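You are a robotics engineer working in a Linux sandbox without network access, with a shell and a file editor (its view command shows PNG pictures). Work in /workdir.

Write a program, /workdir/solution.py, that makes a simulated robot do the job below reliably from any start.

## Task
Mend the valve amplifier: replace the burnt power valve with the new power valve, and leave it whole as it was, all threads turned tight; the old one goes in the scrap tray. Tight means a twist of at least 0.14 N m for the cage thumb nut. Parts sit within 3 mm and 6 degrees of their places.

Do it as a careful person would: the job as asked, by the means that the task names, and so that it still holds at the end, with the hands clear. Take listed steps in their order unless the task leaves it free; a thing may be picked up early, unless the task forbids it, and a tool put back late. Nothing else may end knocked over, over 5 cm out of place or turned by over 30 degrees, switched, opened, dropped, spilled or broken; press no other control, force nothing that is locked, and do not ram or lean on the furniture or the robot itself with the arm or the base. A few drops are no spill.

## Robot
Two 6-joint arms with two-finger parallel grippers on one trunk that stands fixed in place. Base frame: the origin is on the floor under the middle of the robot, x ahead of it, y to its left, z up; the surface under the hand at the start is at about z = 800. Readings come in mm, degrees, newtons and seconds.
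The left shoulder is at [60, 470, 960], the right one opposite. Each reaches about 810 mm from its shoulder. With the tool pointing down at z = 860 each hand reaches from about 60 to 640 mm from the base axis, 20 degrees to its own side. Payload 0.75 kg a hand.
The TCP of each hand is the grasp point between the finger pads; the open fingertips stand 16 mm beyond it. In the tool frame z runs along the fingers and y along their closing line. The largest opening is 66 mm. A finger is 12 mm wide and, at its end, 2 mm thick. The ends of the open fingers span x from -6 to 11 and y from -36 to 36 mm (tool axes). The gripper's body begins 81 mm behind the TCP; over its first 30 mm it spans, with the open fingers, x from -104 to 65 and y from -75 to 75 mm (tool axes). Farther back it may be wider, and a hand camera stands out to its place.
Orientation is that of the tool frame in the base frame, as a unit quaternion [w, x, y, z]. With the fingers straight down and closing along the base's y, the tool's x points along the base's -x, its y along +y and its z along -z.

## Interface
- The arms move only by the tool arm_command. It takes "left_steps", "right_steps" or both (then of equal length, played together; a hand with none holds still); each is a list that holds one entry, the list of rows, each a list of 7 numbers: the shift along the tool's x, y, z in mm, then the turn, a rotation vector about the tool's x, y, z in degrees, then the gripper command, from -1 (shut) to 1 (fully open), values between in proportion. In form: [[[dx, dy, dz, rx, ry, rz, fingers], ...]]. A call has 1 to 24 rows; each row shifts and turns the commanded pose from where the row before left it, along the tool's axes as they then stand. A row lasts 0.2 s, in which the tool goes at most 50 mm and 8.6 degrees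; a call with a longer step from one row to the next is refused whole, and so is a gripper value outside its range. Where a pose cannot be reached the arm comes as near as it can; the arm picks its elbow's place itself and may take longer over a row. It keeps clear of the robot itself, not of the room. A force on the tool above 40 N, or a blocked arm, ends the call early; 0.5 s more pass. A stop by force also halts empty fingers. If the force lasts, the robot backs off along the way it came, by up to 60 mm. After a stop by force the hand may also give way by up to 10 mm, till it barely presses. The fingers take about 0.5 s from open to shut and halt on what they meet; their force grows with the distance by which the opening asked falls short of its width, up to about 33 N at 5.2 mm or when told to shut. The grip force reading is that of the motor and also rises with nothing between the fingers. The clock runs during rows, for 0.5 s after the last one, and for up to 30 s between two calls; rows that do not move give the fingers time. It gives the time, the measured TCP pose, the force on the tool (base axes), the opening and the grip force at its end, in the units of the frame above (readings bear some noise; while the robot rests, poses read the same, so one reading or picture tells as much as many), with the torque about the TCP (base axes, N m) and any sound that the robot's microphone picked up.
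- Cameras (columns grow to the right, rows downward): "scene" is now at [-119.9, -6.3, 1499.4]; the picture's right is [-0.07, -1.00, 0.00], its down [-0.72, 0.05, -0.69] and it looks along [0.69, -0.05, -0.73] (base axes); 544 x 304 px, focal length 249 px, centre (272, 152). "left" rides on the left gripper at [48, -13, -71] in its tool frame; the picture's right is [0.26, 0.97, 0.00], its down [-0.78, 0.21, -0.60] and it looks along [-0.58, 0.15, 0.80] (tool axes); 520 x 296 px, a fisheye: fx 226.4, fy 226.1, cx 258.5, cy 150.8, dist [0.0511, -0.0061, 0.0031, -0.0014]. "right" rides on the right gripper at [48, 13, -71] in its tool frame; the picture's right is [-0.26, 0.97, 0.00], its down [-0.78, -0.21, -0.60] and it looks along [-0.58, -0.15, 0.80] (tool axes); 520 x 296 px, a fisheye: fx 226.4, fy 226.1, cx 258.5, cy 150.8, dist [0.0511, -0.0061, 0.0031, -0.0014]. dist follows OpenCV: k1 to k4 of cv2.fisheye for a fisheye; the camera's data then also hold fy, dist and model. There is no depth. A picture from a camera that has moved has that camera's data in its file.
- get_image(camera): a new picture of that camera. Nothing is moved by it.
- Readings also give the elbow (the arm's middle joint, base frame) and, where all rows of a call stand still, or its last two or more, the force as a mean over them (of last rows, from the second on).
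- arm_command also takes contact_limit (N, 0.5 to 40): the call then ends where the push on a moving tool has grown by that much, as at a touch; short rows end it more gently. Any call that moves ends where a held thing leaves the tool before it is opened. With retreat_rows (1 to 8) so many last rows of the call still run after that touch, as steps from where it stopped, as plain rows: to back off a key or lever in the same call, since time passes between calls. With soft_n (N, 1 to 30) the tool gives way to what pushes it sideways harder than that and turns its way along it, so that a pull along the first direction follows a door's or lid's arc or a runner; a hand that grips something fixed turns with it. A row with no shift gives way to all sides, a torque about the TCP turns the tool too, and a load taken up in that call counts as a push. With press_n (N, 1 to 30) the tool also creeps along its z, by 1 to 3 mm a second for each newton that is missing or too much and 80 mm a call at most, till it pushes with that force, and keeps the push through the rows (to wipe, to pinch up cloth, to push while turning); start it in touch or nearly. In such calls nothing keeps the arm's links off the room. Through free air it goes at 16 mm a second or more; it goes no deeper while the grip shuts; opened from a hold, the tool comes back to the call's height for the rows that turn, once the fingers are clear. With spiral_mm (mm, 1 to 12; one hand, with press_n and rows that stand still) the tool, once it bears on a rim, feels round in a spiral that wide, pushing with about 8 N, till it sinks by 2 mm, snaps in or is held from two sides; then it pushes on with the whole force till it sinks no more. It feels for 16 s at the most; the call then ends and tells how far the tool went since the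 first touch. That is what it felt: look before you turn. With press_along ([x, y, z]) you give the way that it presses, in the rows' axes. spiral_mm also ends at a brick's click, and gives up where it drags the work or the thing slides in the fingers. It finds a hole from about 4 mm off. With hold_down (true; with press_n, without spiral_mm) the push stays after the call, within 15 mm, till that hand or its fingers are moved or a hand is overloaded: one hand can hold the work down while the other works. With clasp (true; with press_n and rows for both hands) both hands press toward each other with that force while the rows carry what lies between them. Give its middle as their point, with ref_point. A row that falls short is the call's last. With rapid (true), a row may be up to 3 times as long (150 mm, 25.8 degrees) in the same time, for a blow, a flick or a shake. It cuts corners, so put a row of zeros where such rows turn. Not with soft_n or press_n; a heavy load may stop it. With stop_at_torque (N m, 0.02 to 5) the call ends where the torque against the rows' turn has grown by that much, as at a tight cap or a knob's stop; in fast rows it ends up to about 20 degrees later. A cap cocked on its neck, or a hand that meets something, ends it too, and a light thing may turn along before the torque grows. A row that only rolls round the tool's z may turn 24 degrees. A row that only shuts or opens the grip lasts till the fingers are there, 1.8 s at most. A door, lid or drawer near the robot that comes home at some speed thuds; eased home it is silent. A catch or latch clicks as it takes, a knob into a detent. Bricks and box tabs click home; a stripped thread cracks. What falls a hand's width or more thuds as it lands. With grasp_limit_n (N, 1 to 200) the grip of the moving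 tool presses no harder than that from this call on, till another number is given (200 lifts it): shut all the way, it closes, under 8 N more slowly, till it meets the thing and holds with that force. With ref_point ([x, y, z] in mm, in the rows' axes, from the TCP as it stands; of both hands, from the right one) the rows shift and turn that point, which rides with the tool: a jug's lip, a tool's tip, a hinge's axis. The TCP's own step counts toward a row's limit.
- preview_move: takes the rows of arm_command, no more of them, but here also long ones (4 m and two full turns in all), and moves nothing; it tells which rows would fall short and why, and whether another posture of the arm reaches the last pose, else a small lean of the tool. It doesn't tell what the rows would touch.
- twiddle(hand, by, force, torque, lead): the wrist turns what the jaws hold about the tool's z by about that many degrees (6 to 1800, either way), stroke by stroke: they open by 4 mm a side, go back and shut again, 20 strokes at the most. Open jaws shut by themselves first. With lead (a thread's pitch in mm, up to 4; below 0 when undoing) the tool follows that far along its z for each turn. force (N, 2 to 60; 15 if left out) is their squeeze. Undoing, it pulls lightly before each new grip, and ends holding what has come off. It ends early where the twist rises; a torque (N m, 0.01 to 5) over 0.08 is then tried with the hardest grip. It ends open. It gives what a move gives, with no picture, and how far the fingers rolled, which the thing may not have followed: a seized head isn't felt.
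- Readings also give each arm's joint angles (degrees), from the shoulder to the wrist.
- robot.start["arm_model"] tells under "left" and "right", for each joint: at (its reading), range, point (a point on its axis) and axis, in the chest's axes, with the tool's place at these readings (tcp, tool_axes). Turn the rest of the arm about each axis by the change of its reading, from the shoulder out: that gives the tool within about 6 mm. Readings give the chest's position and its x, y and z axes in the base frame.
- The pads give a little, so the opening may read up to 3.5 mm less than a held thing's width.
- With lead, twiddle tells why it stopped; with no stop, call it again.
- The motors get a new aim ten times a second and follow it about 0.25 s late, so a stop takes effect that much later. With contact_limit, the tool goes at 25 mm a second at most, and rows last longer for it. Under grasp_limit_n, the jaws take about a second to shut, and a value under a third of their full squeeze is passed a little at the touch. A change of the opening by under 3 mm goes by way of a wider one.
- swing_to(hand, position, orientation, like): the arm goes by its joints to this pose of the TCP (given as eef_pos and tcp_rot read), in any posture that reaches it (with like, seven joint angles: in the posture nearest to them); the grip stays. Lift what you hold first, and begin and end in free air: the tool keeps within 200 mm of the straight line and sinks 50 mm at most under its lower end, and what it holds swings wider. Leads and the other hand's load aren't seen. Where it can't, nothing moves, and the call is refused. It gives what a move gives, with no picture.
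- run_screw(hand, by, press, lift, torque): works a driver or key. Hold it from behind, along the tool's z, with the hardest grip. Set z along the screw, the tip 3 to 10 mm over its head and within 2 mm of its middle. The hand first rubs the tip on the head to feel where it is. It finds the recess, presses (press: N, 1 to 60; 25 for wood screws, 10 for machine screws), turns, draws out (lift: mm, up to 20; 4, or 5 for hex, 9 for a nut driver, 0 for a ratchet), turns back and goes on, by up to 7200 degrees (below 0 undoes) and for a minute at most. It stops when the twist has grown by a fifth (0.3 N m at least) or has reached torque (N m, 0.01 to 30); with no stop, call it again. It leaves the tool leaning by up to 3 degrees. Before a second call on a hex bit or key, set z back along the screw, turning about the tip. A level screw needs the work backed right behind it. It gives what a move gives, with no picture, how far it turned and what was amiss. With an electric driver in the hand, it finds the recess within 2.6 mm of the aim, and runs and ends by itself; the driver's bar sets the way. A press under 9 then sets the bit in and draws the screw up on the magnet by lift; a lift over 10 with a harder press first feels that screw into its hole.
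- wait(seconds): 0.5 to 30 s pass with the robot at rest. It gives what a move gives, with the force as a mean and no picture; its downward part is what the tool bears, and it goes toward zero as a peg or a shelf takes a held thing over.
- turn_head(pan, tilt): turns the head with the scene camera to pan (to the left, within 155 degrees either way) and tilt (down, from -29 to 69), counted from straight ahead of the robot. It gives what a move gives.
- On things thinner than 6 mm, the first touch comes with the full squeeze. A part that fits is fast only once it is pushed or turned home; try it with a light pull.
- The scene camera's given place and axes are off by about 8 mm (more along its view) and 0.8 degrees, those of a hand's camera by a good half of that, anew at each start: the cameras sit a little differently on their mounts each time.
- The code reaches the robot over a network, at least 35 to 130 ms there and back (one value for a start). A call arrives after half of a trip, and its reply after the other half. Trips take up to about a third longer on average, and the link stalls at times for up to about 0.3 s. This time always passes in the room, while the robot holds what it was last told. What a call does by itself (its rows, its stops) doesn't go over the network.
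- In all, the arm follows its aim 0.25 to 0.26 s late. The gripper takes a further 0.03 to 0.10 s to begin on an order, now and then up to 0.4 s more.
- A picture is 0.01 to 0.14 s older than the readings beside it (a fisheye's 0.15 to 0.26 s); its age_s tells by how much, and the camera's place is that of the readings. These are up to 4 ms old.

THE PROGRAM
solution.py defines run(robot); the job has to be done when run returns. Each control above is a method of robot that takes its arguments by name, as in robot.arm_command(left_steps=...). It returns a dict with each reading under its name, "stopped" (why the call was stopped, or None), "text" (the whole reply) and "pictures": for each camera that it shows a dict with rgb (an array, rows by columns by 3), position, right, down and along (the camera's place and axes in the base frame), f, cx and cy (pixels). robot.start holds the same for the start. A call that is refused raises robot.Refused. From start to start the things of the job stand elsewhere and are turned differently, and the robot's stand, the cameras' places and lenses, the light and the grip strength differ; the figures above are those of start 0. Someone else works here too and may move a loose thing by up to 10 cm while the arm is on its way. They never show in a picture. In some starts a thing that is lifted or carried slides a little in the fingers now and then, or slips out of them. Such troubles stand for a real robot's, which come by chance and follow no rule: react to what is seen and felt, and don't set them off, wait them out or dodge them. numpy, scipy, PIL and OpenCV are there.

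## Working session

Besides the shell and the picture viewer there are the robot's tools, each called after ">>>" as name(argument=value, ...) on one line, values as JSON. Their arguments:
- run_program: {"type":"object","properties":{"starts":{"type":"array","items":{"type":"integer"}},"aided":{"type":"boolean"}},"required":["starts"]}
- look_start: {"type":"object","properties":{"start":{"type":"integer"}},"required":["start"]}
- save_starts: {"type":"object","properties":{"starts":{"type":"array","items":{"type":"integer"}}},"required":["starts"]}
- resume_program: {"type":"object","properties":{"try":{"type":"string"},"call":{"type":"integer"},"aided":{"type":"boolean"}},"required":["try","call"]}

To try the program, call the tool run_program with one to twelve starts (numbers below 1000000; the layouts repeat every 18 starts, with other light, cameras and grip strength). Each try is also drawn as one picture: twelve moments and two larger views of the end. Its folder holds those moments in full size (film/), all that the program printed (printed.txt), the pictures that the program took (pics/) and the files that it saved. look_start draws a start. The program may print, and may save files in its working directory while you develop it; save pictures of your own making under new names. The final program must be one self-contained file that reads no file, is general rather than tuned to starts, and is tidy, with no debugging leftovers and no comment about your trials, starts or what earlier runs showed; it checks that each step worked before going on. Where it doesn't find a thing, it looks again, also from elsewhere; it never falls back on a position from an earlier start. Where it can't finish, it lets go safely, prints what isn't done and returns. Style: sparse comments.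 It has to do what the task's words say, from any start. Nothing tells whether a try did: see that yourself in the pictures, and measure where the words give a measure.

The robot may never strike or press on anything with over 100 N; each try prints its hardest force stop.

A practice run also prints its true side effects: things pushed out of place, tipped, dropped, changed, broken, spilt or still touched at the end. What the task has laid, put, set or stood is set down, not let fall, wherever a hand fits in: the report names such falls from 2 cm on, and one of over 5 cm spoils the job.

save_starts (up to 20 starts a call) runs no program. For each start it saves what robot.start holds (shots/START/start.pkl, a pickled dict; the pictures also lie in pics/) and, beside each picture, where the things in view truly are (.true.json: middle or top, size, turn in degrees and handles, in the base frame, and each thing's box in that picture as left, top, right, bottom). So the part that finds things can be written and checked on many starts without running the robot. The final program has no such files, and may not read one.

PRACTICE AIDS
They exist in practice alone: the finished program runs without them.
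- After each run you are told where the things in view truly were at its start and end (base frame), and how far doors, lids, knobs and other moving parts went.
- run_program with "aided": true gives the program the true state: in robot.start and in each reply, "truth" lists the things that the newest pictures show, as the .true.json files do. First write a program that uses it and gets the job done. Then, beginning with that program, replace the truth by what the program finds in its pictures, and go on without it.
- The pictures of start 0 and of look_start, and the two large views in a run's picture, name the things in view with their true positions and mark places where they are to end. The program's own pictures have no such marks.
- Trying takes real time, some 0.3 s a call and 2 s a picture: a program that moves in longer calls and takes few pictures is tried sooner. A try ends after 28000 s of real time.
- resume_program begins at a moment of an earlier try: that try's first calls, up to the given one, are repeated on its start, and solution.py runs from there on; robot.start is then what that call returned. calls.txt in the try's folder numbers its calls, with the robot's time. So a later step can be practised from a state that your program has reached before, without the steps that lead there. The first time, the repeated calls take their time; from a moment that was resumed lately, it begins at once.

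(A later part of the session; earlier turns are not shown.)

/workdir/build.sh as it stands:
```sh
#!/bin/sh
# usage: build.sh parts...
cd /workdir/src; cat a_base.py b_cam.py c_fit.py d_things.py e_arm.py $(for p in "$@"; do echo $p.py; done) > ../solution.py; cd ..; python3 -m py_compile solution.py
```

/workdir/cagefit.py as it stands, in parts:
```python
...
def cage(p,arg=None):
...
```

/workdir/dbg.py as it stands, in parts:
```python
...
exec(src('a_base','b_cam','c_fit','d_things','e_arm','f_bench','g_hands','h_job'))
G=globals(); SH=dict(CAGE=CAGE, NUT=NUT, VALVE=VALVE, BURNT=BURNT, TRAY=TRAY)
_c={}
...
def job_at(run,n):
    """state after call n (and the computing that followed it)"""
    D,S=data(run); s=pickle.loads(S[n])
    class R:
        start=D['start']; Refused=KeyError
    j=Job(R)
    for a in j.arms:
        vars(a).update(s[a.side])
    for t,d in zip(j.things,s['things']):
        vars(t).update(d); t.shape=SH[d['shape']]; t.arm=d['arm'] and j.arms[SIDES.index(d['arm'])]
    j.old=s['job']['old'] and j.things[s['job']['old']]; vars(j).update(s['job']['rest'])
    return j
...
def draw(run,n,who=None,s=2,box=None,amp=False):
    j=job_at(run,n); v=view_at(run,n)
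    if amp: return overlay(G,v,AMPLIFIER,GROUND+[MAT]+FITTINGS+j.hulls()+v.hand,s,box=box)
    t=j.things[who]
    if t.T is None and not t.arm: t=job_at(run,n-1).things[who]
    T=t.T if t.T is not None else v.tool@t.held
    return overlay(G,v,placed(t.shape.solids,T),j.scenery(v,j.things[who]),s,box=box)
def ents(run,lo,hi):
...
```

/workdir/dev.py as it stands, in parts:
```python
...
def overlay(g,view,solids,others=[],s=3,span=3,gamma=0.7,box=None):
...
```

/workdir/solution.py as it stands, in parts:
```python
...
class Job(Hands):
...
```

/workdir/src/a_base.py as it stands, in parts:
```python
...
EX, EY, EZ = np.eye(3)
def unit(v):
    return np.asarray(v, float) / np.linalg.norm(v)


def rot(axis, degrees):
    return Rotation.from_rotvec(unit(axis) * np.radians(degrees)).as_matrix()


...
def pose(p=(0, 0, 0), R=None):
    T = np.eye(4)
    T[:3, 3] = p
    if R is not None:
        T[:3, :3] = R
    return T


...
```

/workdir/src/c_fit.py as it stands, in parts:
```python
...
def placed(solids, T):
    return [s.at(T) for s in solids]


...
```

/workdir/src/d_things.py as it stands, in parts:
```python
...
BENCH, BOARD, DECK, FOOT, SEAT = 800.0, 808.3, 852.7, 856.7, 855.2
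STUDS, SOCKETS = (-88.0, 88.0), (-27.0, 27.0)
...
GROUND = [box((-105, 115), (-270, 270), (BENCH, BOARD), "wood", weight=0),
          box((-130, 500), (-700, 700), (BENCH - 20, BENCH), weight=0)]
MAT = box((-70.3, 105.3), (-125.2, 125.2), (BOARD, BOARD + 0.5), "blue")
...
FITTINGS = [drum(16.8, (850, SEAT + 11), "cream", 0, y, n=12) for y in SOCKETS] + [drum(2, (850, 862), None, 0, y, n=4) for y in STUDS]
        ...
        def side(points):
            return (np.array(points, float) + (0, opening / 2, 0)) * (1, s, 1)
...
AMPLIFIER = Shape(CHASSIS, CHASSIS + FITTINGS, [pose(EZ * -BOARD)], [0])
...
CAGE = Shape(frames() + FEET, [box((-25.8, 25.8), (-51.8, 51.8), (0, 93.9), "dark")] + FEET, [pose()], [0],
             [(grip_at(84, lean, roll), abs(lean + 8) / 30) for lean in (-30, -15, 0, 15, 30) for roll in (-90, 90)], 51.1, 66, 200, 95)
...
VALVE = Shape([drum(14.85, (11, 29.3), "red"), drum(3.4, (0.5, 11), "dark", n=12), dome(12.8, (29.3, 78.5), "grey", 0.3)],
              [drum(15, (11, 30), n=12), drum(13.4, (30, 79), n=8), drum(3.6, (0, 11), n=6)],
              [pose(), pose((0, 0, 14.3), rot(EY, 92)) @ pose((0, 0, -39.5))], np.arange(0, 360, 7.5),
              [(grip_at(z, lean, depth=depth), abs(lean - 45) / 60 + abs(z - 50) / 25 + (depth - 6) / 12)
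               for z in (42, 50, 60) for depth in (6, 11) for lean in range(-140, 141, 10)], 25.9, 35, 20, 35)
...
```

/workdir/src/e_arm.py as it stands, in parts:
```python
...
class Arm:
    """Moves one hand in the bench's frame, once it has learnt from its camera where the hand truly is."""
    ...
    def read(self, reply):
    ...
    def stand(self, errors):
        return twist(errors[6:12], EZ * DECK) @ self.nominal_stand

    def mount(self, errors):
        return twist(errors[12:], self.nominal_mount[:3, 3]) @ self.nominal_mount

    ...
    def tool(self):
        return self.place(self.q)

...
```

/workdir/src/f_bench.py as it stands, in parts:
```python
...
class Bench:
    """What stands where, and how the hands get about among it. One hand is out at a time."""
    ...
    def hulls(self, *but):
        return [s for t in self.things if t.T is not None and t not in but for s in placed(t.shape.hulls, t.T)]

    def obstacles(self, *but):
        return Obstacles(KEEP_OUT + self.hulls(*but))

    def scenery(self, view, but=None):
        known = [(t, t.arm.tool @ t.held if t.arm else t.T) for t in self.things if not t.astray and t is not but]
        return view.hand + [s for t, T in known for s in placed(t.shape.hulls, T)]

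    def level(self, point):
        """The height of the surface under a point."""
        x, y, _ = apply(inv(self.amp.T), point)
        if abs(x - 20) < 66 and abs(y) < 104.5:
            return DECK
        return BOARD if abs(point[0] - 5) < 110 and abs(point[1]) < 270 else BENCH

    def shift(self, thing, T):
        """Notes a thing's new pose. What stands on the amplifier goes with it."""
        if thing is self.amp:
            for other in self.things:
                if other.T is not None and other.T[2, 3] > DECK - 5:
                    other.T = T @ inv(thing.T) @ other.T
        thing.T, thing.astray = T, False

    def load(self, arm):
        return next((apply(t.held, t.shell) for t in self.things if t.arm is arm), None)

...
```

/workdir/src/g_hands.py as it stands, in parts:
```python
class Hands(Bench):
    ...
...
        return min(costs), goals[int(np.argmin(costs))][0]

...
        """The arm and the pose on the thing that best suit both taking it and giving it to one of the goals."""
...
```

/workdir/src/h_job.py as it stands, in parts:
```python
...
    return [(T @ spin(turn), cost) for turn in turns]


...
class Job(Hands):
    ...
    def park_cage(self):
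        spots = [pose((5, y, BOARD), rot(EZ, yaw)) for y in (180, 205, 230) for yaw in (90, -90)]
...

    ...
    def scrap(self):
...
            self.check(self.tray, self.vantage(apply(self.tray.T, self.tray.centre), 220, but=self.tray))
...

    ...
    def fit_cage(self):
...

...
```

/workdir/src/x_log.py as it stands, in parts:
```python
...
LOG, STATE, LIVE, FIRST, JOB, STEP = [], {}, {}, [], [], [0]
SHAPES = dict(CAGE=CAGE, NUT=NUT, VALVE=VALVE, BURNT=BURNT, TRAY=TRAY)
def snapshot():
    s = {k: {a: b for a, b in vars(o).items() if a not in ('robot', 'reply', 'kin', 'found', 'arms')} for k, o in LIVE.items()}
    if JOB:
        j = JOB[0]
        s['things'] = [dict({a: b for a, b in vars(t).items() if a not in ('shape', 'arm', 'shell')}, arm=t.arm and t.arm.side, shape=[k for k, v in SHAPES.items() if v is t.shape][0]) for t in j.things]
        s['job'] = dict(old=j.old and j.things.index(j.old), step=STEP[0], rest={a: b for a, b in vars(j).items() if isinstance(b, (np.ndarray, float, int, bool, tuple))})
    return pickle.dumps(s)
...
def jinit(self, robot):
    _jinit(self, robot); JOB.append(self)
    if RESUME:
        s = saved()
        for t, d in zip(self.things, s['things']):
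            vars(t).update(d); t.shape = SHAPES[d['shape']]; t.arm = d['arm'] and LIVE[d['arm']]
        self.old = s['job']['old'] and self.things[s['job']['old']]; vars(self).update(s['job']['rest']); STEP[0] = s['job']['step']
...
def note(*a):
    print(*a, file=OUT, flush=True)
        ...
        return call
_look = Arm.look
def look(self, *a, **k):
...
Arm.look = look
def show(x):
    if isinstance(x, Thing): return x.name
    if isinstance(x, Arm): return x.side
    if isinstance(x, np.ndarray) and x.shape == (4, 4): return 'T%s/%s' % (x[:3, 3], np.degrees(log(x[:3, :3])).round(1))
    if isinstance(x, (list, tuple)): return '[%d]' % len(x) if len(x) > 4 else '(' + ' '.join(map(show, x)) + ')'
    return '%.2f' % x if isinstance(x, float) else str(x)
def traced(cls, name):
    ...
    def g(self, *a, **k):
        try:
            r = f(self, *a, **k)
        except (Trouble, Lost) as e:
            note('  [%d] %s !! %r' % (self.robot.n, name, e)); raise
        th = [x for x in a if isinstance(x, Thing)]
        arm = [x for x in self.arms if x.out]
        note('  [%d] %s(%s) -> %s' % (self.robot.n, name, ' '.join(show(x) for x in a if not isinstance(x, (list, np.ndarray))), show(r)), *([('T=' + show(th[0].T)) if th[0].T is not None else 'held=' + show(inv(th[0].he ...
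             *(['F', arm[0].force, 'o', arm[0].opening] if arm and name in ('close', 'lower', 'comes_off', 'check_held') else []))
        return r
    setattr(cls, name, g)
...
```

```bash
            along = np.r_[0, np.cumsum([np.hypot(*np.multiply(apart(A, B), (1, 4.5))) for A, B in zip(poses, poses[1:])])]
            extra = np.minimum(0.2 * np.minimum(along, along[-1] - along), 20)
            if all(room(p, e) >= least for p, e in zip(path, extra)):
                count = int(along[-1] / 33) + 2
                marks = np.r_[0.3, 1:count, count - 0.3, count] / count * along[-1]
                return np.array([np.interp(marks, along, column) for column in path.T]).T
        raise Trouble(f"there is no free way for the {arm.side} hand")

    def park(self, arm):
        if arm.out:
            arm.follow(self.route(arm, arm.home))

    def bring(self, arm, T):
        for other in self.arms:
            if other is not arm:
                self.park(other)
        arm.follow(self.route(arm, arm.joints(T)))

    def clear_of(self, arm, T):
        """The nearest pose where the hand is clear of everything: over T with a load, else straight behind it."""
        obstacles, load, best = self.obstacles(), self.load(arm), T
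        for mm in range(10, 160, 5):
            P = backed(T, mm) if load is None else raised(T, mm)
            q = arm.joints(P)
            if arm.kin.margin(q) < 0:
                break
            best = P
            if min(obstacles.room(arm, q, opening, load, 9) for opening in (0, arm.opening)) >= 1:
                break
        return best

    def withdraw(self, arm):
        arm.move(self.clear_of(arm, arm.tool), 10)

    def look(self, arm):
        """A picture, in which the amplifier is followed too, since it slides at a light push."""
        view, T = arm.picture(), self.amp.T
        scenes, pivot = [(view, self.scenery(view, self.amp) + placed(FITTINGS, T))], apply(T, EZ * DECK)
        found = fit(scenes, CHASSIS, T, pivot, spread((0.3, 0.3, 0.01), (0.01, 0.01, 0.12)), (4, 3, 2.5))
        if found.total > 50 and found.share < 0.6:
            moves = lattice((15, 15, 0, 0, 0, 8), (1.5, 1.5, 1, 1, 1, 1))
            start = best_move(view, placed(CHASSIS, T), scenes[0][1], moves, pivot)[0] @ T
            wide = fit(scenes, CHASSIS, T, pivot, spread((6, 6, 0.01), (0.01, 0.01, 3)), (5, 4, 3, 2.5), start)
            if wide.count > 40 and wide.share > max(0.6, found.share + 0.2):
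                found = wide
        view.amp = found
        if found.count >= 25 and found.share >= 0.55:
            self.shift(self.amp, found.T)
        return view

    def vantage(self, point, distance, unlike=(), but=None):
        """Brings a camera to see a point from the handiest side that differs from the given directions."""
        obstacles, screens, options = self.obstacles(), self.obstacles(but), []
        for arm, yaw, tilt in itertools.product(self.arms, range(0, 360, 20), (-25, -10, 5, 20)):
            R = rot(EZ, yaw) @ rot(EY, -tilt) @ DOWN
            T, along = arm.aim(point, distance, R), R @ arm.nominal_mount[:3, 2]
            q = arm.joints(T)
            if arm.kin.margin(q) > 4 and obstacles.room(arm, q, 66, self.load(arm), 20) > 1:
                hidden = screens.distance(point - np.outer(np.arange(25, distance, 10), along)).min() < 10
                alike = sum(max(along @ d - 0.75, 0) for d in unlike)
                busy = any(other.out for other in self.arms if other is not arm) + 9 * (self.load(arm) is not None)
                options.append((np.abs(q - arm.q).sum() / 300 + abs(tilt) / 40 + 4 * hidden + 12 * alike + busy, arm, T))
        if not options:
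            if distance > 600:
                raise Trouble("no camera can get a view there")
            return self.vantage(point, distance + 40, unlike, but)
        _, arm, T = min(options, key=lambda option: option[0])
        self.bring(arm, T)
        if self.load(arm) is None and arm.opening < 60:
            arm.grip(66)
        return arm

    def peek(self, point, distance, unlike=(), but=None):
        return self.look(self.vantage(np.array(point, float), distance, unlike, but))

    def candidates(self, thing, view):
        others, obstacles = self.scenery(view, thing), Obstacles(self.hulls(thing, *(t for t in self.things if t.astray)))
        return [(score, T) for score, T in sightings(view, thing.shape, others, self.level)
                if score > 0.25 and -140 < T[0, 3] < 330 and obstacles.distance(apply(T, thing.shell)).min() > -9]

    def confirm(self, thing, point):
        """Takes two close looks at a sighting, and keeps the pose that best suits both."""
        distance, views, poses = 110 + np.ptp(thing.shell, axis=0).max() * 0.8, [], []
        for _ in range(2):
            views.append(self.peek(point, distance, [v.T[:3, 2] for v in views], thing))
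            poses += [T for _, T in self.candidates(thing, views[-1]) if np.linalg.norm(apply(T, thing.centre) - point) < 40]
            if not poses:
                return False
            point = apply(poses[0], thing.centre)
        scenes = [(view, self.scenery(view, thing)) for view in views]

        def judge(T):
            T = refine(scenes, thing.shape, T, 3).T
            scores = [resemblance(view, placed(thing.shape.solids, T), others) for view, others in scenes]
            return (max(scores) + np.mean(scores)) / 2, T

        score, T = max(map(judge, poses), key=lambda verdict: verdict[0])
        if score > 0.47:
            self.shift(thing, T)
        return score > 0.47

    def find(self, thing):
        """Searches outward from where the thing was last, and then again from other sides."""
        last = SEARCH[0] if thing.T is None else tuple(apply(thing.T, thing.centre))
        points, seen = sorted({last, *SEARCH}, key=lambda p: np.linalg.norm(np.subtract(p, last))), {}
        for _ in range(3):
            rejected = []
            for point in points:
                view = self.peek(point, 280, seen.setdefault(point, []), thing)
                seen[point].append(view.T[:3, 2])
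                for score, T in self.candidates(thing, view):
                    spot = apply(T, thing.centre)
                    if score > 0.33 and all(np.linalg.norm(spot - other) > 30 for other in rejected):
                        if self.confirm(thing, spot):
                            return
                        rejected.append(spot)
        raise Lost(f"the {thing.name} can't be found")

    def calibrate(self, arm):
        """Learns an arm's errors from views of the amplifier in postures as unlike as can be."""
        obstacles = Obstacles(KEEP_OUT + self.hulls() + [box((-130, 400), (-400, 400), (BENCH, 890))])
        poses = [arm.aim(np.array((15, 0, 870)), 260, rot(EZ, yaw) @ rot(EY, lean) @ rot(EZ, roll) @ DOWN)
                 for yaw in range(0, 360, 45) for lean in (10, 35, 60) for roll in range(0, 360, 30)]
        tried, views = [], []
        while len(views) < 10:
            if len(tried) > len(views) + 8:
                raise Lost(f"the {arm.side} camera doesn't recognise the amplifier")
            doubt, options = 1 / (1 + len(views)), []
            for T in poses:
                q = arm.joints(T)
                steep = (T @ arm.nominal_mount)[2, 2] < -0.45 - 0.35 * doubt
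                if steep and arm.kin.margin(q) > 6 and obstacles.room(arm, q, 66, None, 15 + 30 * doubt) > 1:
                    options.append((min([np.linalg.norm(q - other) for other in tried] + [200]) - np.linalg.norm(q - arm.q) / 4, T))
            self.bring(arm, max(options, key=lambda option: option[0])[1])
            tried.append(arm.q)
            view = arm.picture()
            if arm.learn_amplifier(view, 12 * doubt):
                views.append(view)
        arm.cov = arm.DOUBT
        arm.learn_fingers(views[0])
        for view in views:
            arm.learn_amplifier(view)
EOF
cat > src/g_hands.py <<'EOF'


class Hands(Bench):
    """Picks things up and puts them down. A goal is a pose on a base, with a cost."""

    def effort(self, arm, T, shape, obstacles, least=1.0):
        """How awkward a pose of the tool is; infinite if it, or the way to it, is out of reach or blocked."""
        if T[2, 2] > 0.2:
            return np.inf
        postures = []
        for P in (T, backed(T, 20), backed(T, 40), raised(T, shape.rise)):
            postures.append(arm.joints(P))
            if arm.kin.margin(postures[-1]) < least:
                return np.inf
        rooms = []
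        for q in postures:
            rooms.append(obstacles.room(arm, q, shape.opening))
            if rooms[-1] < least:
                return np.inf
        return 4 / min(map(arm.kin.margin, postures)) + 1 / min(rooms)

    def best_goal(self, thing, arm, grip, base, goals, obstacles, least=1.0):
        costs = [cost + self.effort(arm, base.T @ T @ grip, thing.shape, obstacles, least) for T, cost in goals]
        return min(costs), goals[int(np.argmin(costs))][0]

    def plan(self, thing, base, goals):
        """The arm and the pose on the thing that best suit both taking it and giving it to one of the goals."""
        shape, obstacles, best = thing.shape, self.obstacles(thing), (np.inf, None, None, None)
        for (grip, cost), arm in itertools.product(sorted(shape.grips, key=lambda g: g[1]), self.arms):
            cost += 0.2 * (not arm.out)
            if cost + 0.8 > best[0]:
                continue
            takes = [thing.T @ spin(turn) @ grip for turn in shape.turns]
            costs = [cost + self.effort(arm, T, shape, obstacles) + sum(apart(T, other)[1] < 25 for other in thing.missed) for T in takes]
            if min(costs) < best[0]:
                total = min(costs) + self.best_goal(thing, arm, grip, base, goals, obstacles)[0]
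                if total < best[0]:
                    best = total, arm, grip, takes[int(np.argmin(costs))] @ inv(grip)
        return best

    def check(self, thing, arm, mm=3.0):
        """Looks at a standing thing and follows a small move of it."""
        view = self.look(arm)
        others, centre = self.scenery(view, thing), apply(thing.T, thing.centre)
        moves = lattice((2 * mm, 2 * mm, 0, 0, 0, 0), (1,) * 6)
        nudge = best_move(view, placed(thing.shape.solids, thing.T), others, moves, centre)[0]
        found = refine([(view, others)], thing.shape, nudge @ thing.T, mm)
        self.found = found
        if found.share < 0.35 or found.count < 12:
            thing.astray = True
            raise Trouble(f"the {thing.name} is not where it was")
        self.shift(thing, found.T)

    def check_held(self, thing):
        """Looks at how the thing now sits between the fingers."""
        arm = thing.arm
        view = self.look(arm)
        if abs(arm.opening - thing.shape.width) > 4:
            raise Trouble(f"the {thing.name} has slipped from the fingers")
        T, R, pads = arm.tool @ thing.held, arm.tool[:3, :3], apply(arm.tool, (PAD, 0, 8))
        others = self.scenery(view, thing)
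        moves = lattice((5, 0, 5, 0, 10, 0), (1, 1, 1, 1, 1, 1), R)
        start = best_move(view, placed(thing.shape.solids, T), others, moves, pads)[0] @ T
        found = fit([(view, others)], thing.shape.solids, T, pads, spread((3, 0.4, 3), (0.7, 5, 0.7), R), (5, 4, 3, 2.5), start)
        self.found = found
        if found.share > 0.35 and found.count >= 12:
            thing.held = inv(arm.tool) @ found.T
        return view

    def reach(self, thing, arm, grip):
        """Brings the open fingers round the thing, looking at it on the way."""
        planned = thing.T
        arm.grip(thing.shape.opening)
        self.bring(arm, self.clear_of(arm, thing.T @ grip))
        self.check(thing, arm)
        if (np.array(apart(planned, thing.T)) > (5, 8)).any():
            raise Trouble(f"the {thing.name} has moved")
        arm.move(self.clear_of(arm, thing.T @ grip), within=1.5)
        arm.move(backed(thing.T @ grip, 6), 8, 1.2)
        self.check(thing, arm, 1.5)
        arm.move(thing.T @ grip, 8, 0.7)

    def close(self, thing, arm):
        arm.grip(0, grasp_limit_n=thing.shape.force)
        if abs(arm.opening - thing.shape.width) > 4:
            thing.missed.append(arm.tool)
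            arm.grip(thing.shape.opening)
            raise Trouble(f"the fingers did not get a proper hold of the {thing.name}")
        thing.held = inv(arm.tool) @ thing.T
        thing.held[1, 3] -= apply(thing.held, EZ * (inv(thing.held)[2, 3]))[1]
        thing.T, thing.arm, thing.missed = None, arm, []

    def pick(self, thing, plan):
        _, arm, grip, thing.T = plan
        self.reach(thing, arm, grip)
        self.close(thing, arm)
        arm.lean_on(raised(arm.tool, 12), 3)
        self.withdraw(arm)

    def lower(self, thing, goal, height):
        """Lets the thing down till it bears; returns how high over the goal that was."""
        arm = thing.arm
        for h in np.arange(height - 4, -6, -2.0):
            arm.lean_on(raised(goal, h) @ inv(thing.held))
            left = (arm.tool @ thing.held)[2, 3] - goal[2, 3]
            if arm.force[2] > 5.5 and left > h + 0.5:
                break
        return left

    def put(self, thing, base, goals, entry=0.0):
        """Sets the thing down, or so many mm deep into its place; where it catches, tries a little to the side."""
        arm = thing.arm
        self.check_held(thing)
        cost, goal = self.best_goal(thing, arm, inv(thing.held), base, goals, self.obstacles(), 0.4)
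        if cost == np.inf:
            raise Trouble(f"the {thing.name} can't be put there as it is held")
        self.bring(arm, self.clear_of(arm, base.T @ goal @ inv(thing.held)))
        self.check_held(thing)
        for x, y in OFFSETS if entry else OFFSETS[:1]:
            aim = lambda height: pose((x, y, height)) @ base.T @ goal
            arm.move(aim(entry + 6) @ inv(thing.held), 8, 1.0)
            self.check_held(thing)
            arm.move(aim(entry + 4) @ inv(thing.held), 4, 0.5 if entry else 1.0)
            if self.lower(thing, aim(0), entry + 4) < (entry / 2.5 or 9):
                T = arm.tool @ thing.held
                thing.T, thing.arm = base.T @ goal if entry else raised(T, aim(0)[2, 3] - T[2, 3]), None
                arm.grip(thing.shape.opening)
                return arm
        raise Trouble(f"the {thing.name} does not go into its place")
EOF
python3 - <<'EOF'
def sub(f,a,b,count=1):
    s=open(f).read(); assert a in s,(f,a); open(f,'w').write(s.replace(a,b,count))
sub('/workdir/src/a_base.py','def inv(T):','def backed(T, mm):\n    return T @ pose(EZ * -mm)\n\n\ndef inv(T):')
sub('/workdir/src/e_arm.py','''    def margin(self, T):
        return self.kin.margin(self.joints(T))
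''','''    def aim(self, point, distance, R):
        """The pose of the tool, turned by R, whose camera has the point straight ahead."""
        return pose(point - R @ (self.nominal_mount[:3, 3] + distance * self.nominal_mount[:3, 2]), R)
''')
sub('/workdir/src/d_things.py','def refine(view, shape, T, others, mm=4.0):','def refine(scenes, shape, T, mm=4.0):')
sub('/workdir/src/d_things.py','return fit([(view, others)], shape.solids, T, apply(T, shape','return fit(scenes, shape.solids, T, apply(T, shape')
sub('/workdir/src/d_things.py','T = refine(view, shape, T, others).T','T = refine([(view, others)], shape, T).T')
EOF
cat > src/h_job.py <<'EOF'


def turned(T, turns=VALVE.turns[::2], cost=0.0):
    return [(T @ spin(turn), cost) for turn in turns]


def on_stud(y, rise):
    """A nut on its stud, turned so that the hand's camera and motor keep clear of the cage."""
    return pose((0, y, FOOT + rise), rot(EZ, -90 * np.sign(y)))


class Job(Hands):
    def __init__(self, robot):
        super().__init__(robot)
        self.cage = Thing("cage", CAGE, pose(EZ * DECK))
        self.nuts = [Thing("thumb nut", NUT, on_stud(y, 0)) for y in STUDS]
        self.valves = [Thing("power valve", VALVE, pose((0, y, SEAT))) for y in SOCKETS]
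        self.tray, self.new = Thing("scrap tray", TRAY), Thing("new valve", VALVE)
        self.things += [self.cage, self.tray, self.new] + self.nuts + self.valves
        self.old = self.socket = None

    def steps(self):
        nuts = list(zip(self.nuts, STUDS))
        return ([("find the amplifier", self.locate), ("find the scrap tray", partial(self.find, self.tray)),
                 ("find the new valve", partial(self.find, self.new))] +
                [("take a thumb nut off", partial(self.unscrew, *nut)) for nut in nuts] +
                [("lift the cage off", self.park_cage), ("tell which valve is burnt", self.tell_valves),
                 ("put the burnt valve in the tray", self.scrap), ("fit the new valve", self.fit_valve),
                 ("put the cage back", self.fit_cage)] +
                [("screw a thumb nut on tight", partial(self.screw, *nut)) for nut in nuts])

    def locate(self):
        for arm in self.arms:
            for roll in (0, 40, -40, 80):
                arm.swing(arm.home + roll * np.eye(6)[5])
                if arm.learn_fingers(arm.picture()):
                    break
            else:
                raise Lost(f"the {arm.side} camera doesn't show the fingers")
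        for pan, tilt in ((5, 50), (25, 55), (-20, 55), (0, 40), (0, 62)):
            self.robot.turn_head(pan=pan, tilt=tilt)
            T = find_board(View(self.robot.get_image(camera="scene")["pictures"]["scene"]))
            if T is not None:
                break
        else:
            raise Lost("the amplifier is not in sight")
        for arm in self.arms:
            arm.nominal_stand = inv(T)
        for arm in self.arms:
            self.calibrate(arm)

    def move(self, thing, base, goals, entry=0.0):
        if base.astray:
            self.find(base)
        if thing.arm is None:
            if thing.astray:
                self.find(thing)
            plan = self.plan(thing, base, goals)
            if plan[0] == np.inf:
                raise Lost(f"the {thing.name} is out of reach")
            self.pick(thing, plan)
        return self.put(thing, base, goals, entry)

    def rise(self, nut, y):
        """How high a nut stands over the cage's foot; None if it is not on this stud."""
        if nut.T is not None:
            x, across, z = (inv(self.amp.T) @ nut.T)[:3, 3] - (0, y, FOOT)
            return z if np.hypot(x, across) < 3 and z < 7 else None

    def centre_on(self, nut, arm, y, expected):
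        """Measures a nut's rise, and sets the fingers round it."""
        view = self.look(arm)
        T = self.amp.T @ on_stud(y, expected)
        found = fit([(view, self.scenery(view, nut))], NUT.solids, T, T[:3, 3], spread((0.5, 0.5, 3), 0.03), (6, 4, 3, 2.5))
        if found.share < 0.35:
            nut.astray = True
            raise Trouble("the thumb nut is not on its stud")
        nut.T = found.T
        arm.move(nut.T @ NUT.grips[0][0], 5, 0.7)
        return nut.T[2, 3] - FOOT

    def strokes(self, arm, way, count):
        """Turns a nut with a light pinch, which gives the wrist's small errors room."""
        loose, tight = 27 / 33 - 1, 17 / 33 - 1
        turns = [-16] + [-16, -15.7, 0, 15.7, 16, 15.8, 0, -15.8] * count + [0] * 4
        turns[-6:-4] = 8, 0.1
        jaws = [loose] + ([loose] + [tight] * 4 + [loose] * 3) * count + [loose] * 4
        arm.send([arm.command @ spin(way * turn) for turn in turns], jaws, grasp_limit_n=200)

    def comes_off(self, nut, arm):
        arm.grip(0)
        start = arm.tool
        for height in (3, 6):
            arm.lean_on(raised(start, height))
            if arm.force[2] < -6:
                arm.lean_on(start)
                arm.grip(27)
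                return False
        nut.T = arm.tool @ inv(start) @ nut.T
        self.close(nut, arm)
        self.withdraw(arm)
        return True

    def reach_stud(self, nut, y):
        grip, obstacles = NUT.grips[0][0], self.obstacles(nut)
        nut.T = self.amp.T @ on_stud(y, self.rise(nut, y))
        costs = [self.effort(arm, nut.T @ grip, NUT, obstacles, 0.4) + 0.2 * (not arm.out) for arm in self.arms]
        if min(costs) == np.inf:
            raise Lost("a thumb nut is out of reach")
        arm = self.arms[int(np.argmin(costs))]
        self.reach(nut, arm, grip)
        return arm

    def unscrew(self, nut, y):
        if nut.astray:
            self.find(nut)
        if self.rise(nut, y) is not None:
            arm = self.reach_stud(nut, y)
            rise = self.centre_on(nut, arm, y, self.rise(nut, y))
            for _ in range(20):
                if rise > 4.5 and self.comes_off(nut, arm):
                    break
                count = int(np.clip((5 - rise) / 0.06, 4, 12))
                self.strokes(arm, -1, count)
                rise = self.centre_on(nut, arm, y, rise + 0.06 * count)
            else:
                raise Trouble("the thumb nut does not come off")
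        spots = [(pose((x, 0, DECK - FOOT)) @ on_stud(y, 0), cost) for x, cost in ((36, 0), (58, 0.5), (-30, 1))]
        self.withdraw(self.move(nut, self.amp, [goal for T, cost in spots for goal in turned(T, (0, 20, -20), cost)]))

    def screw(self, nut, y):
        if nut.astray:
            self.find(nut)
        arm = self.move(nut, self.amp, [(on_stud(y, 4.4), 0)]) if self.rise(nut, y) is None else self.reach_stud(nut, y)
        rise = self.centre_on(nut, arm, y, nut.T[2, 3] - FOOT)
        for _ in range(20):
            if rise < 0.8 and self.tighten(arm):
                self.centre_on(nut, arm, y, 0)
                self.withdraw(arm)
                return
            count = int(np.clip(rise / 0.06 - 2, 3, 12))
            self.strokes(arm, 1, count)
            rise = self.centre_on(nut, arm, y, max(rise - 0.06 * count, 0))
        raise Trouble("the thumb nut does not get tight")

    def tighten(self, arm):
        """A few strokes with the full grip, till the twist is well over what is asked."""
        middle = arm.command
        for _ in range(3):
            arm.send([middle @ spin(-16)] * 2)
            rest = arm.torque[2]
            arm.grip(0)
            for turn in (-6, 2, 9, 16):
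                arm.send([middle @ spin(turn)] * 2)
                twist = arm.torque[2] - rest
                if twist > TIGHT:
                    break
            arm.grip(27)
            arm.send([middle] * 2)
            if twist > TIGHT:
                return True
        return False

    def free_spots(self, thing, spots):
        """The goals among these that leave a good gap to the other loose things."""
        loose = Obstacles([HOLDER] + self.hulls(thing, self.board))
        gaps = [loose.distance(apply(T, thing.shell)).min() for T in spots]
        return [(T, 30 / gap) for T, gap in zip(spots, gaps) if gap > 15]

    def set_down(self, thing, base, goals, entry=0.0):
        arm = self.move(thing, base, goals, entry)
        self.withdraw(arm)
        self.check(thing, arm)

    def park_cage(self):
        spots = [pose((5, y, BOARD), rot(EZ, yaw)) for y in (180, 205, 230) for yaw in (90, -90)]
        spots += [pose((0, y, BENCH), rot(EZ, yaw)) for y in (-340, -390, -440) for yaw in (90, -90)]
        self.set_down(self.cage, self.board, self.free_spots(self.cage, spots))

    def tell_valves(self):
        seen = []
        for _ in range(4):
            view = self.peek(apply(self.amp.T, EZ * (SEAT + 60)), 200, seen)
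            seen.append(view.T[:3, 2])
            domes = [apply(valve.T, ring(5, 76)) for valve in self.valves]
            white = [likeness(sample(view.tone, view.project(p)[:, None]) - view.cast, *np.float32(COLOURS["white"])).mean() for p in domes]
            if abs(white[0] - white[1]) > 0.4:
                self.old, self.socket = self.valves[int(np.argmax(white))], pose((0, SOCKETS[int(np.argmax(white))], SEAT))
                self.old.name, self.old.shape = "burnt valve", BURNT
                return
        raise Lost("neither valve looks burnt")

    def scrap(self):
        if not self.tray.astray and self.old.arm is None:
            self.check(self.tray, self.vantage(apply(self.tray.T, self.tray.centre), 220, but=self.tray))
        lying = [pose(EZ * 4, rot(EZ, yaw + end)) @ VALVE.rests[1] for yaw in (0, 20, -20) for end in (0, 180)]
        self.set_down(self.old, self.tray, [goal for T in lying for goal in turned(T)])

    def fit_valve(self):
        self.set_down(self.new, self.amp, turned(self.socket), 11)

    def fit_cage(self):
        self.set_down(self.cage, self.amp, [(pose(EZ * DECK), 0)], 9.2)

    def recover(self):
        """Takes stock of the hands after a trouble, and draws them clear."""
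        for arm in self.arms:
            if arm.out:
                arm.settle()
                for thing in self.things:
                    if thing.arm is arm and abs(arm.opening - thing.shape.width) > 4:
                        T = arm.tool @ thing.held
                        thing.T, thing.arm, thing.astray = pose((*T[:2, 3], self.level(T[:3, 3]))), None, True
                self.withdraw(arm)

    def attempt(self, step):
        for left in reversed(range(8)):
            try:
                if left < 7:
                    self.recover()
                return step()
            except (Trouble, self.robot.Refused) as trouble:
                print("trouble:", trouble)
                if not left:
                    raise Lost(trouble)

    def leave(self):
        self.recover()
        for arm in self.arms:
            self.park(arm)


def run(robot):
    job = Job(robot)
    steps = job.steps()
    try:
        while steps:
            job.attempt(steps[0][1])
            steps.pop(0)
    except Lost as reason:
        print(f"Giving up, as {reason}. Not done: {'; '.join(name for name, _ in steps)}.")
    job.attempt(job.leave)
EOF
cat > boardtest.py <<'EOF'
from dbg import *
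import json,time
from multiprocessing import Pool
def one(a):
    s,p=a; t=time.time()
    A=[t for c in ('scene','left','right') for t in json.load(open(f'shots/{s}/pics/000_{c}.true.json'))['things']]
    c=np.array([t['centre'] for t in A if t['name']=='valve cage'][0])*(1,1,0)
    import dbg; L=[]; f0=dbg.fit
    def spy(*a,**k): L.append(f0(*a,**k)); return L[-1]
    dbg.fit=spy; T=find_board(View(p)); dbg.fit=f0
    return f"{s} {None if T is None else (T[:3,3]-c,np.degrees(log(T[:3,:3]))[2].round(1))} "+' '.join(f'{f.count}/{f.share:.2f}/{np.linalg.norm(f.T[:3,3]-c):.0f}' for f in L)+' %.0fs'%(time.time()-t)
J=[(3,p) for n,c,p in images('018_start3',cam='scene')[:2]]+[(s,images(f'018_start{s}',cam='scene')[0][2]) for s in (0,2,17)]+[(s,images(f'016_start{s}',cam='scene')[0][2]) for s in (1,4,6,8,9,12,13)]
J+=[(s,pickle.load(open(f'shots/{s}/start.pkl','rb'))['pictures']['scene']) for s in (5,7,10,11,14,15,16)]
print('\n'.join(Pool(2).map(one,J)))
EOF
python3 boardtest.py
```

```text
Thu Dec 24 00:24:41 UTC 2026
3 (array([11.49, -0.5 , -0.02]), np.float64(-0.2)) 50/0.64/12 37/0.47/19 48/0.57/13 37/0.46/12 45/0.57/11 1s
3 (array([14.04, -1.53, -0.01]), np.float64(-2.9)) 50/0.62/15 34/0.42/22 50/0.59/16 51/0.65/14 28/0.36/20 1s
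0 (array([11.61,  0.19, -0.18]), np.float64(0.6)) 94/0.72/11 54/0.42/28 95/0.73/12 94/0.72/11 94/0.71/11 2s
2 (array([-0.87,  7.8 , -0.02]), np.float64(0.6)) 68/0.66/8 68/0.66/8 62/0.64/9 62/0.64/9 31/0.34/16 1s
17 (array([-19.82,  -5.05,  -0.05]), np.float64(-0.2)) 102/0.73/20 54/0.39/38 95/0.68/20 95/0.68/20 74/0.53/18 2s
1 (array([13.86, 16.91,  0.01]), np.float64(0.2)) 60/0.62/22 34/0.34/33 23/0.26/80 43/0.43/14 15/0.16/44 1s
4 (array([-2.07, -7.27, -0.01]), np.float64(-0.7)) 84/0.67/8 84/0.67/8 58/0.45/28 58/0.45/28 80/0.65/8 1s
6 (array([13.38, -1.65,  0.01]), np.float64(-0.0)) 71/0.65/13 48/0.42/30 36/0.33/26 29/0.29/71 33/0.32/21 1s
8 (array([-6.8 ,  5.38,  0.01]), np.float64(0.5)) 88/0.71/9 88/0.71/9 45/0.36/30 45/0.36/30 73/0.59/7 2s
9 (array([-4.1 ,  4.42,  0.07]), np.float64(-0.2)) 66/0.69/6 67/0.71/6 35/0.35/39 41/0.42/22 28/0.32/69 1s
12 (array([ 9.58, -4.19, -0.02]), np.float64(0.5)) 83/0.81/10 51/0.52/27 76/0.75/10 75/0.76/12 79/0.80/9 2s
13 (array([ 8.13, 10.58,  0.19]), np.float64(0.4)) 69/0.78/14 35/0.36/30 27/0.33/71 70/0.80/13 38/0.42/21 1s
5 (array([6.61, 5.03, 0.1 ]), np.float64(-0.8)) 90/0.68/8 44/0.34/30 33/0.25/74 80/0.61/8 81/0.62/9 2s
7 (array([-6.5 , -8.76, -0.01]), np.float64(0.6)) 64/0.69/11 64/0.69/11 46/0.49/24 46/0.49/24 41/0.45/7 2s
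10 (array([-0.56, -1.47,  0.  ]), np.float64(-0.4)) 70/0.71/1 42/0.42/14 72/0.71/1 28/0.28/80 74/0.74/2 1s
11 (array([ 0.19, -5.06,  0.01]), np.float64(1.1)) 76/0.66/6 76/0.66/6 44/0.39/26 44/0.39/26 81/0.71/5 1s
14 (array([ 5.89, -0.9 ,  0.07]), np.float64(-0.1)) 90/0.66/6 63/0.46/13 90/0.66/6 88/0.66/6 90/0.66/5 2s
15 (array([-4.25, -9.03, -0.15]), np.float64(-2.1)) 61/0.66/10 41/0.43/22 65/0.68/10 63/0.67/9 26/0.28/80 2s
16 (array([ 8.75, 18.71, -0.01]), np.float64(0.5)) 87/0.70/20 87/0.70/20 88/0.72/20 88/0.72/20 93/0.76/21 2s
```

```bash
cd /workdir && python3 - <<'EOF'
def sub(f,a,b,count=1):
    s=open(f).read(); assert a in s,(f,a); open(f,'w').write(s.replace(a,b,count))
s=open('src/x_log.py').read()
a,b=s.index('_look = Arm.look'),s.index('def show(x)')
s=s[:a]+'''_picture = Arm.picture
def picture(self):
    v = _picture(self)
    LOG.append(dict(kind='look', n=self.robot.n, side=self.side, T=v.T, tool=self.tool, mount=self.mount(self.errors), errors=self.errors.copy(), opening=self.opening, sure=True, stand=self.stand(self.errors), q=self.q))
    return v
Arm.picture = picture
_look = Bench.look
def look(self, arm):
    v = _look(self, arm)
    note('  [%d] look' % self.robot.n, arm.side, v.amp.count, round(v.amp.share, 2), 'tool', arm.tool[:3, 3], 'amp', show(self.amp.T))
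    return v
Bench.look = look
_cal = Bench.calibrate
def cal(self, arm):
    _cal(self, arm); e = arm.errors
    note('  [%d] calibrated' % self.robot.n, arm.side, e[:6], arm.stand(e)[:3, 3], e[12:15], np.degrees(e[15:]))
Bench.calibrate = cal
'''+s[b:]
s=s.replace("SHAPES = dict(CAGE=CAGE,","SHAPES = dict(AMPLIFIER=AMPLIFIER, CAGE=CAGE,").replace("shape=[k for k, v in SHAPES.items() if v is t.shape][0])","shape=([k for k, v in SHAPES.items() if v is t.shape] + [None])[0])")
s=s.replace("vars(t).update(d); t.shape = SHAPES[d['shape']];","shape = SHAPES.get(d['shape'], t.shape); vars(t).update(d); t.shape = shape;")
s=s.replace("else []))\n        return r","else []),\n             *(['fit', self.found.count, round(self.found.share, 2)] if name.startswith('check') else []))\n        return r")
s=s.replace("    if isinstance(x, Arm)","    if isinstance(x, View): return ''\n    if isinstance(x, Arm)")
open('src/x_log.py','w').write(s)
sub('dbg.py',"SH=dict(CAGE","SH=dict(AMPLIFIER=AMPLIFIER, CAGE")
sub('dbg.py',"vars(t).update(d); t.shape=SH[d['shape']];","shape=SH.get(d['shape'],t.shape); vars(t).update(d); t.shape=shape;")
sub('dbg.py',"    if amp: return overlay(G,v,AMPLIFIER,GROUND+[MAT]+FITTINGS+j.hulls()+v.hand,s,box=box)\n    t=j.things[who]\n    if t.T is None and not t.arm: t=job_at(run,n-1).things[who]\n",
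 "    who=dict(amp=1,cage=2,tray=3,new=4,n0=5,n1=6,old=7,good=8)[who]; t=j.things[who]\n")
sub('dbg.py',"j.scenery(v,j.things[who]),s","j.scenery(v,j.things[who])+(placed(FITTINGS,T) if who==1 else []),s")
EOF
cat > plantest.py <<'EOF'
from dbg import *
import json,time,sys
from multiprocessing import Pool
AX={8:(-18,103),9:(117,92),12:(81,91)}
def setup(s):
    class R: start=pickle.load(open(f'shots/{s}/start.pkl','rb'))
    A=[t for c in ('scene','left','right') for t in json.load(open(f'shots/{s}/pics/000_{c}.true.json'))['things']]
    c=np.array([t['centre'] for t in A if t['name']=='valve cage'][0])*(1,1,0)
    j=Job(R)
    for a in j.arms: a.nominal_stand=pose(-c); a.q=a.home
    tv=[t for t in A if t['name']=='power valve' and np.hypot(*(t['centre']-c)[:2])>40][0]
    tt=[t for t in A if t['name']=='scrap tray' and 'top' in t][0]
    j.shift(j.tray,pose(np.array(tt['top'])-c-(0,0,4.7),rot(EZ,tt['yaw'])))
    j.shift(j.new,pose(tv['centre']-c,rot(EZ,tv['yaw'])@rot(EX,tv['tilt']) if s not in AX else rot(EZ,AX[s][0])@rot(EY,AX[s][1]))@pose((0,0,-39.5)))
    if tv['tilt']>45:
        z=j.new.T[:3,2]; y=unit(np.cross(EZ,z)); j.new.T[:3,:3]=np.c_[np.cross(y,z),y,z]
    return j,c
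def desc(j,th,base,goals):
    cost,arm,grip,T=j.plan(th,base,goals)
    if cost==np.inf: return 'NONE',None
    g=j.best_goal(th,arm,grip,base,goals,j.obstacles(th))[1]
    lean=np.degrees(np.arctan2(-grip[2,0],-grip[2,2]))
    return f'{arm.side[0]}{lean:.0f}@{grip[2,3]:.0f}/{cost:.1f}',base.T@g
def one(s):
    j,c=setup(s); o=[f'{s} {c[:2]}']; t0=time.time()
    for nut,y in zip(j.nuts,STUDS): nut.T=pose((36,y,DECK))
    G=[]; j.set_down=lambda th,base,goals,e=0:G.append((th,base,goals)); j.check=lambda *a:0; j.vantage=lambda *a,**k:0
    j.park_cage(); d,g=desc(j,*G[-1]); o+=['cage',d,str(g[:2,3])]; j.cage.T=g
    j.old=j.valves[0]; j.socket=j.old.T; j.scrap(); d,g=desc(j,*G[-1]); o+=['old',d]; j.old.T=g
    d,g=desc(j,j.new,j.amp,turned(j.socket)); o+=['new',d]
    if d=='NONE':
        lying=[g for y in (200,-380) for yaw in range(0,360,45) for g in turned(pose((0,y,j.level((0,y,0))),rot(EZ,yaw))@VALVE.rests[1],range(0,360,30))]
        o+=['stage',desc(j,j.new,j.board,lying)[0]]
    j.new.T=j.socket
    j.fit_cage(); o+=['back',desc(j,*G[-1])[0],'%.0fs'%(time.time()-t0)]
    return ' '.join(o)
if __name__=='__main__': print('\n'.join(Pool(2).map(one,[int(a) for a in sys.argv[1:]] or range(18),1)))
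EOF
./build.sh f_bench g_hands h_job x_log; time python3 plantest.py
```

```text
0 [355.  80.] cage r-30@82/2.4 [   0. -440.] old r60@56/1.6 new r40@57/1.4 back r-30@82/2.1 23s
1 [405. 180.] cage l-0@84/2.6 [  5. 180.] old r50@56/1.7 new l40@57/1.7 back l-0@84/1.8 23s
2 [355.  30.] cage r-15@83/1.9 [   0. -440.] old r60@56/1.7 new r70@55/1.9 back r-15@83/1.6 34s
3 [405. 130.] cage l-0@84/2.6 [  5. 180.] old r50@56/1.6 new l70@55/2.2 back l-0@84/1.9 31s
4 [355.  80.] cage r-30@82/2.3 [   0. -440.] old r50@56/1.5 new l80@54/2.3 back r-30@82/2.1 25s
5 [405. -20.] cage r-15@83/1.6 [   0. -440.] old r60@56/1.6 new l70@55/2.2 back r-15@83/1.4 38s
6 [355.  80.] cage r-30@82/2.3 [   0. -440.] old r60@56/1.7 new r40@57/1.4 back r-30@82/2.1 42s
7 [355.  80.] cage r-30@82/2.3 [   0. -440.] old r60@56/1.7 new r40@57/1.4 back r-30@82/2.1 53s
8 [355.  80.] cage r-30@82/2.3 [   0. -440.] old r60@56/1.7 new r90@45/2.9 back r-30@82/2.1 43s
9 [355. 180.] cage l-0@84/2.4 [  5. 180.] old r50@56/1.6 new l70@57/2.7 back l-0@84/1.8 48s
10 [405.  30.] cage r-30@82/2.2 [   0. -440.] old r60@56/1.7 new r40@57/1.4 back r-30@82/2.0 44s
11 [355.  80.] cage r-30@82/2.3 [   0. -440.] old r60@56/1.7 new l50@56/1.3 back r-30@82/2.1 28s
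12 [455. 180.] cage l-0@84/2.5 [  5. 180.] old r60@48/2.3 new NONE stage NONE back l-0@84/1.9 69s
13 [355.  80.] cage r-30@82/2.3 [   0. -440.] old r60@56/1.7 new r40@57/1.4 back r-30@82/2.1 46s
14 [355.  30.] cage r-15@83/1.8 [   0. -440.] old r60@56/1.7 new r80@55/2.4 back r-15@83/1.6 62s
15 [405.  30.] cage r-30@82/2.2 [   0. -440.] old r60@56/1.7 new l50@56/1.4 back r-30@82/2.0 28s
16 [355.  30.] cage r-15@83/1.8 [   0. -440.] old r60@56/1.7 new r40@57/1.4 back r-15@83/1.6 40s
17 [355. -20.] cage r-15@83/1.5 [   0. -440.] old r50@56/1.6 new r80@47/2.9 back r-15@83/1.3 23s
real	6m0.926s
user	11m55.503s
sys	0m0.471s
```

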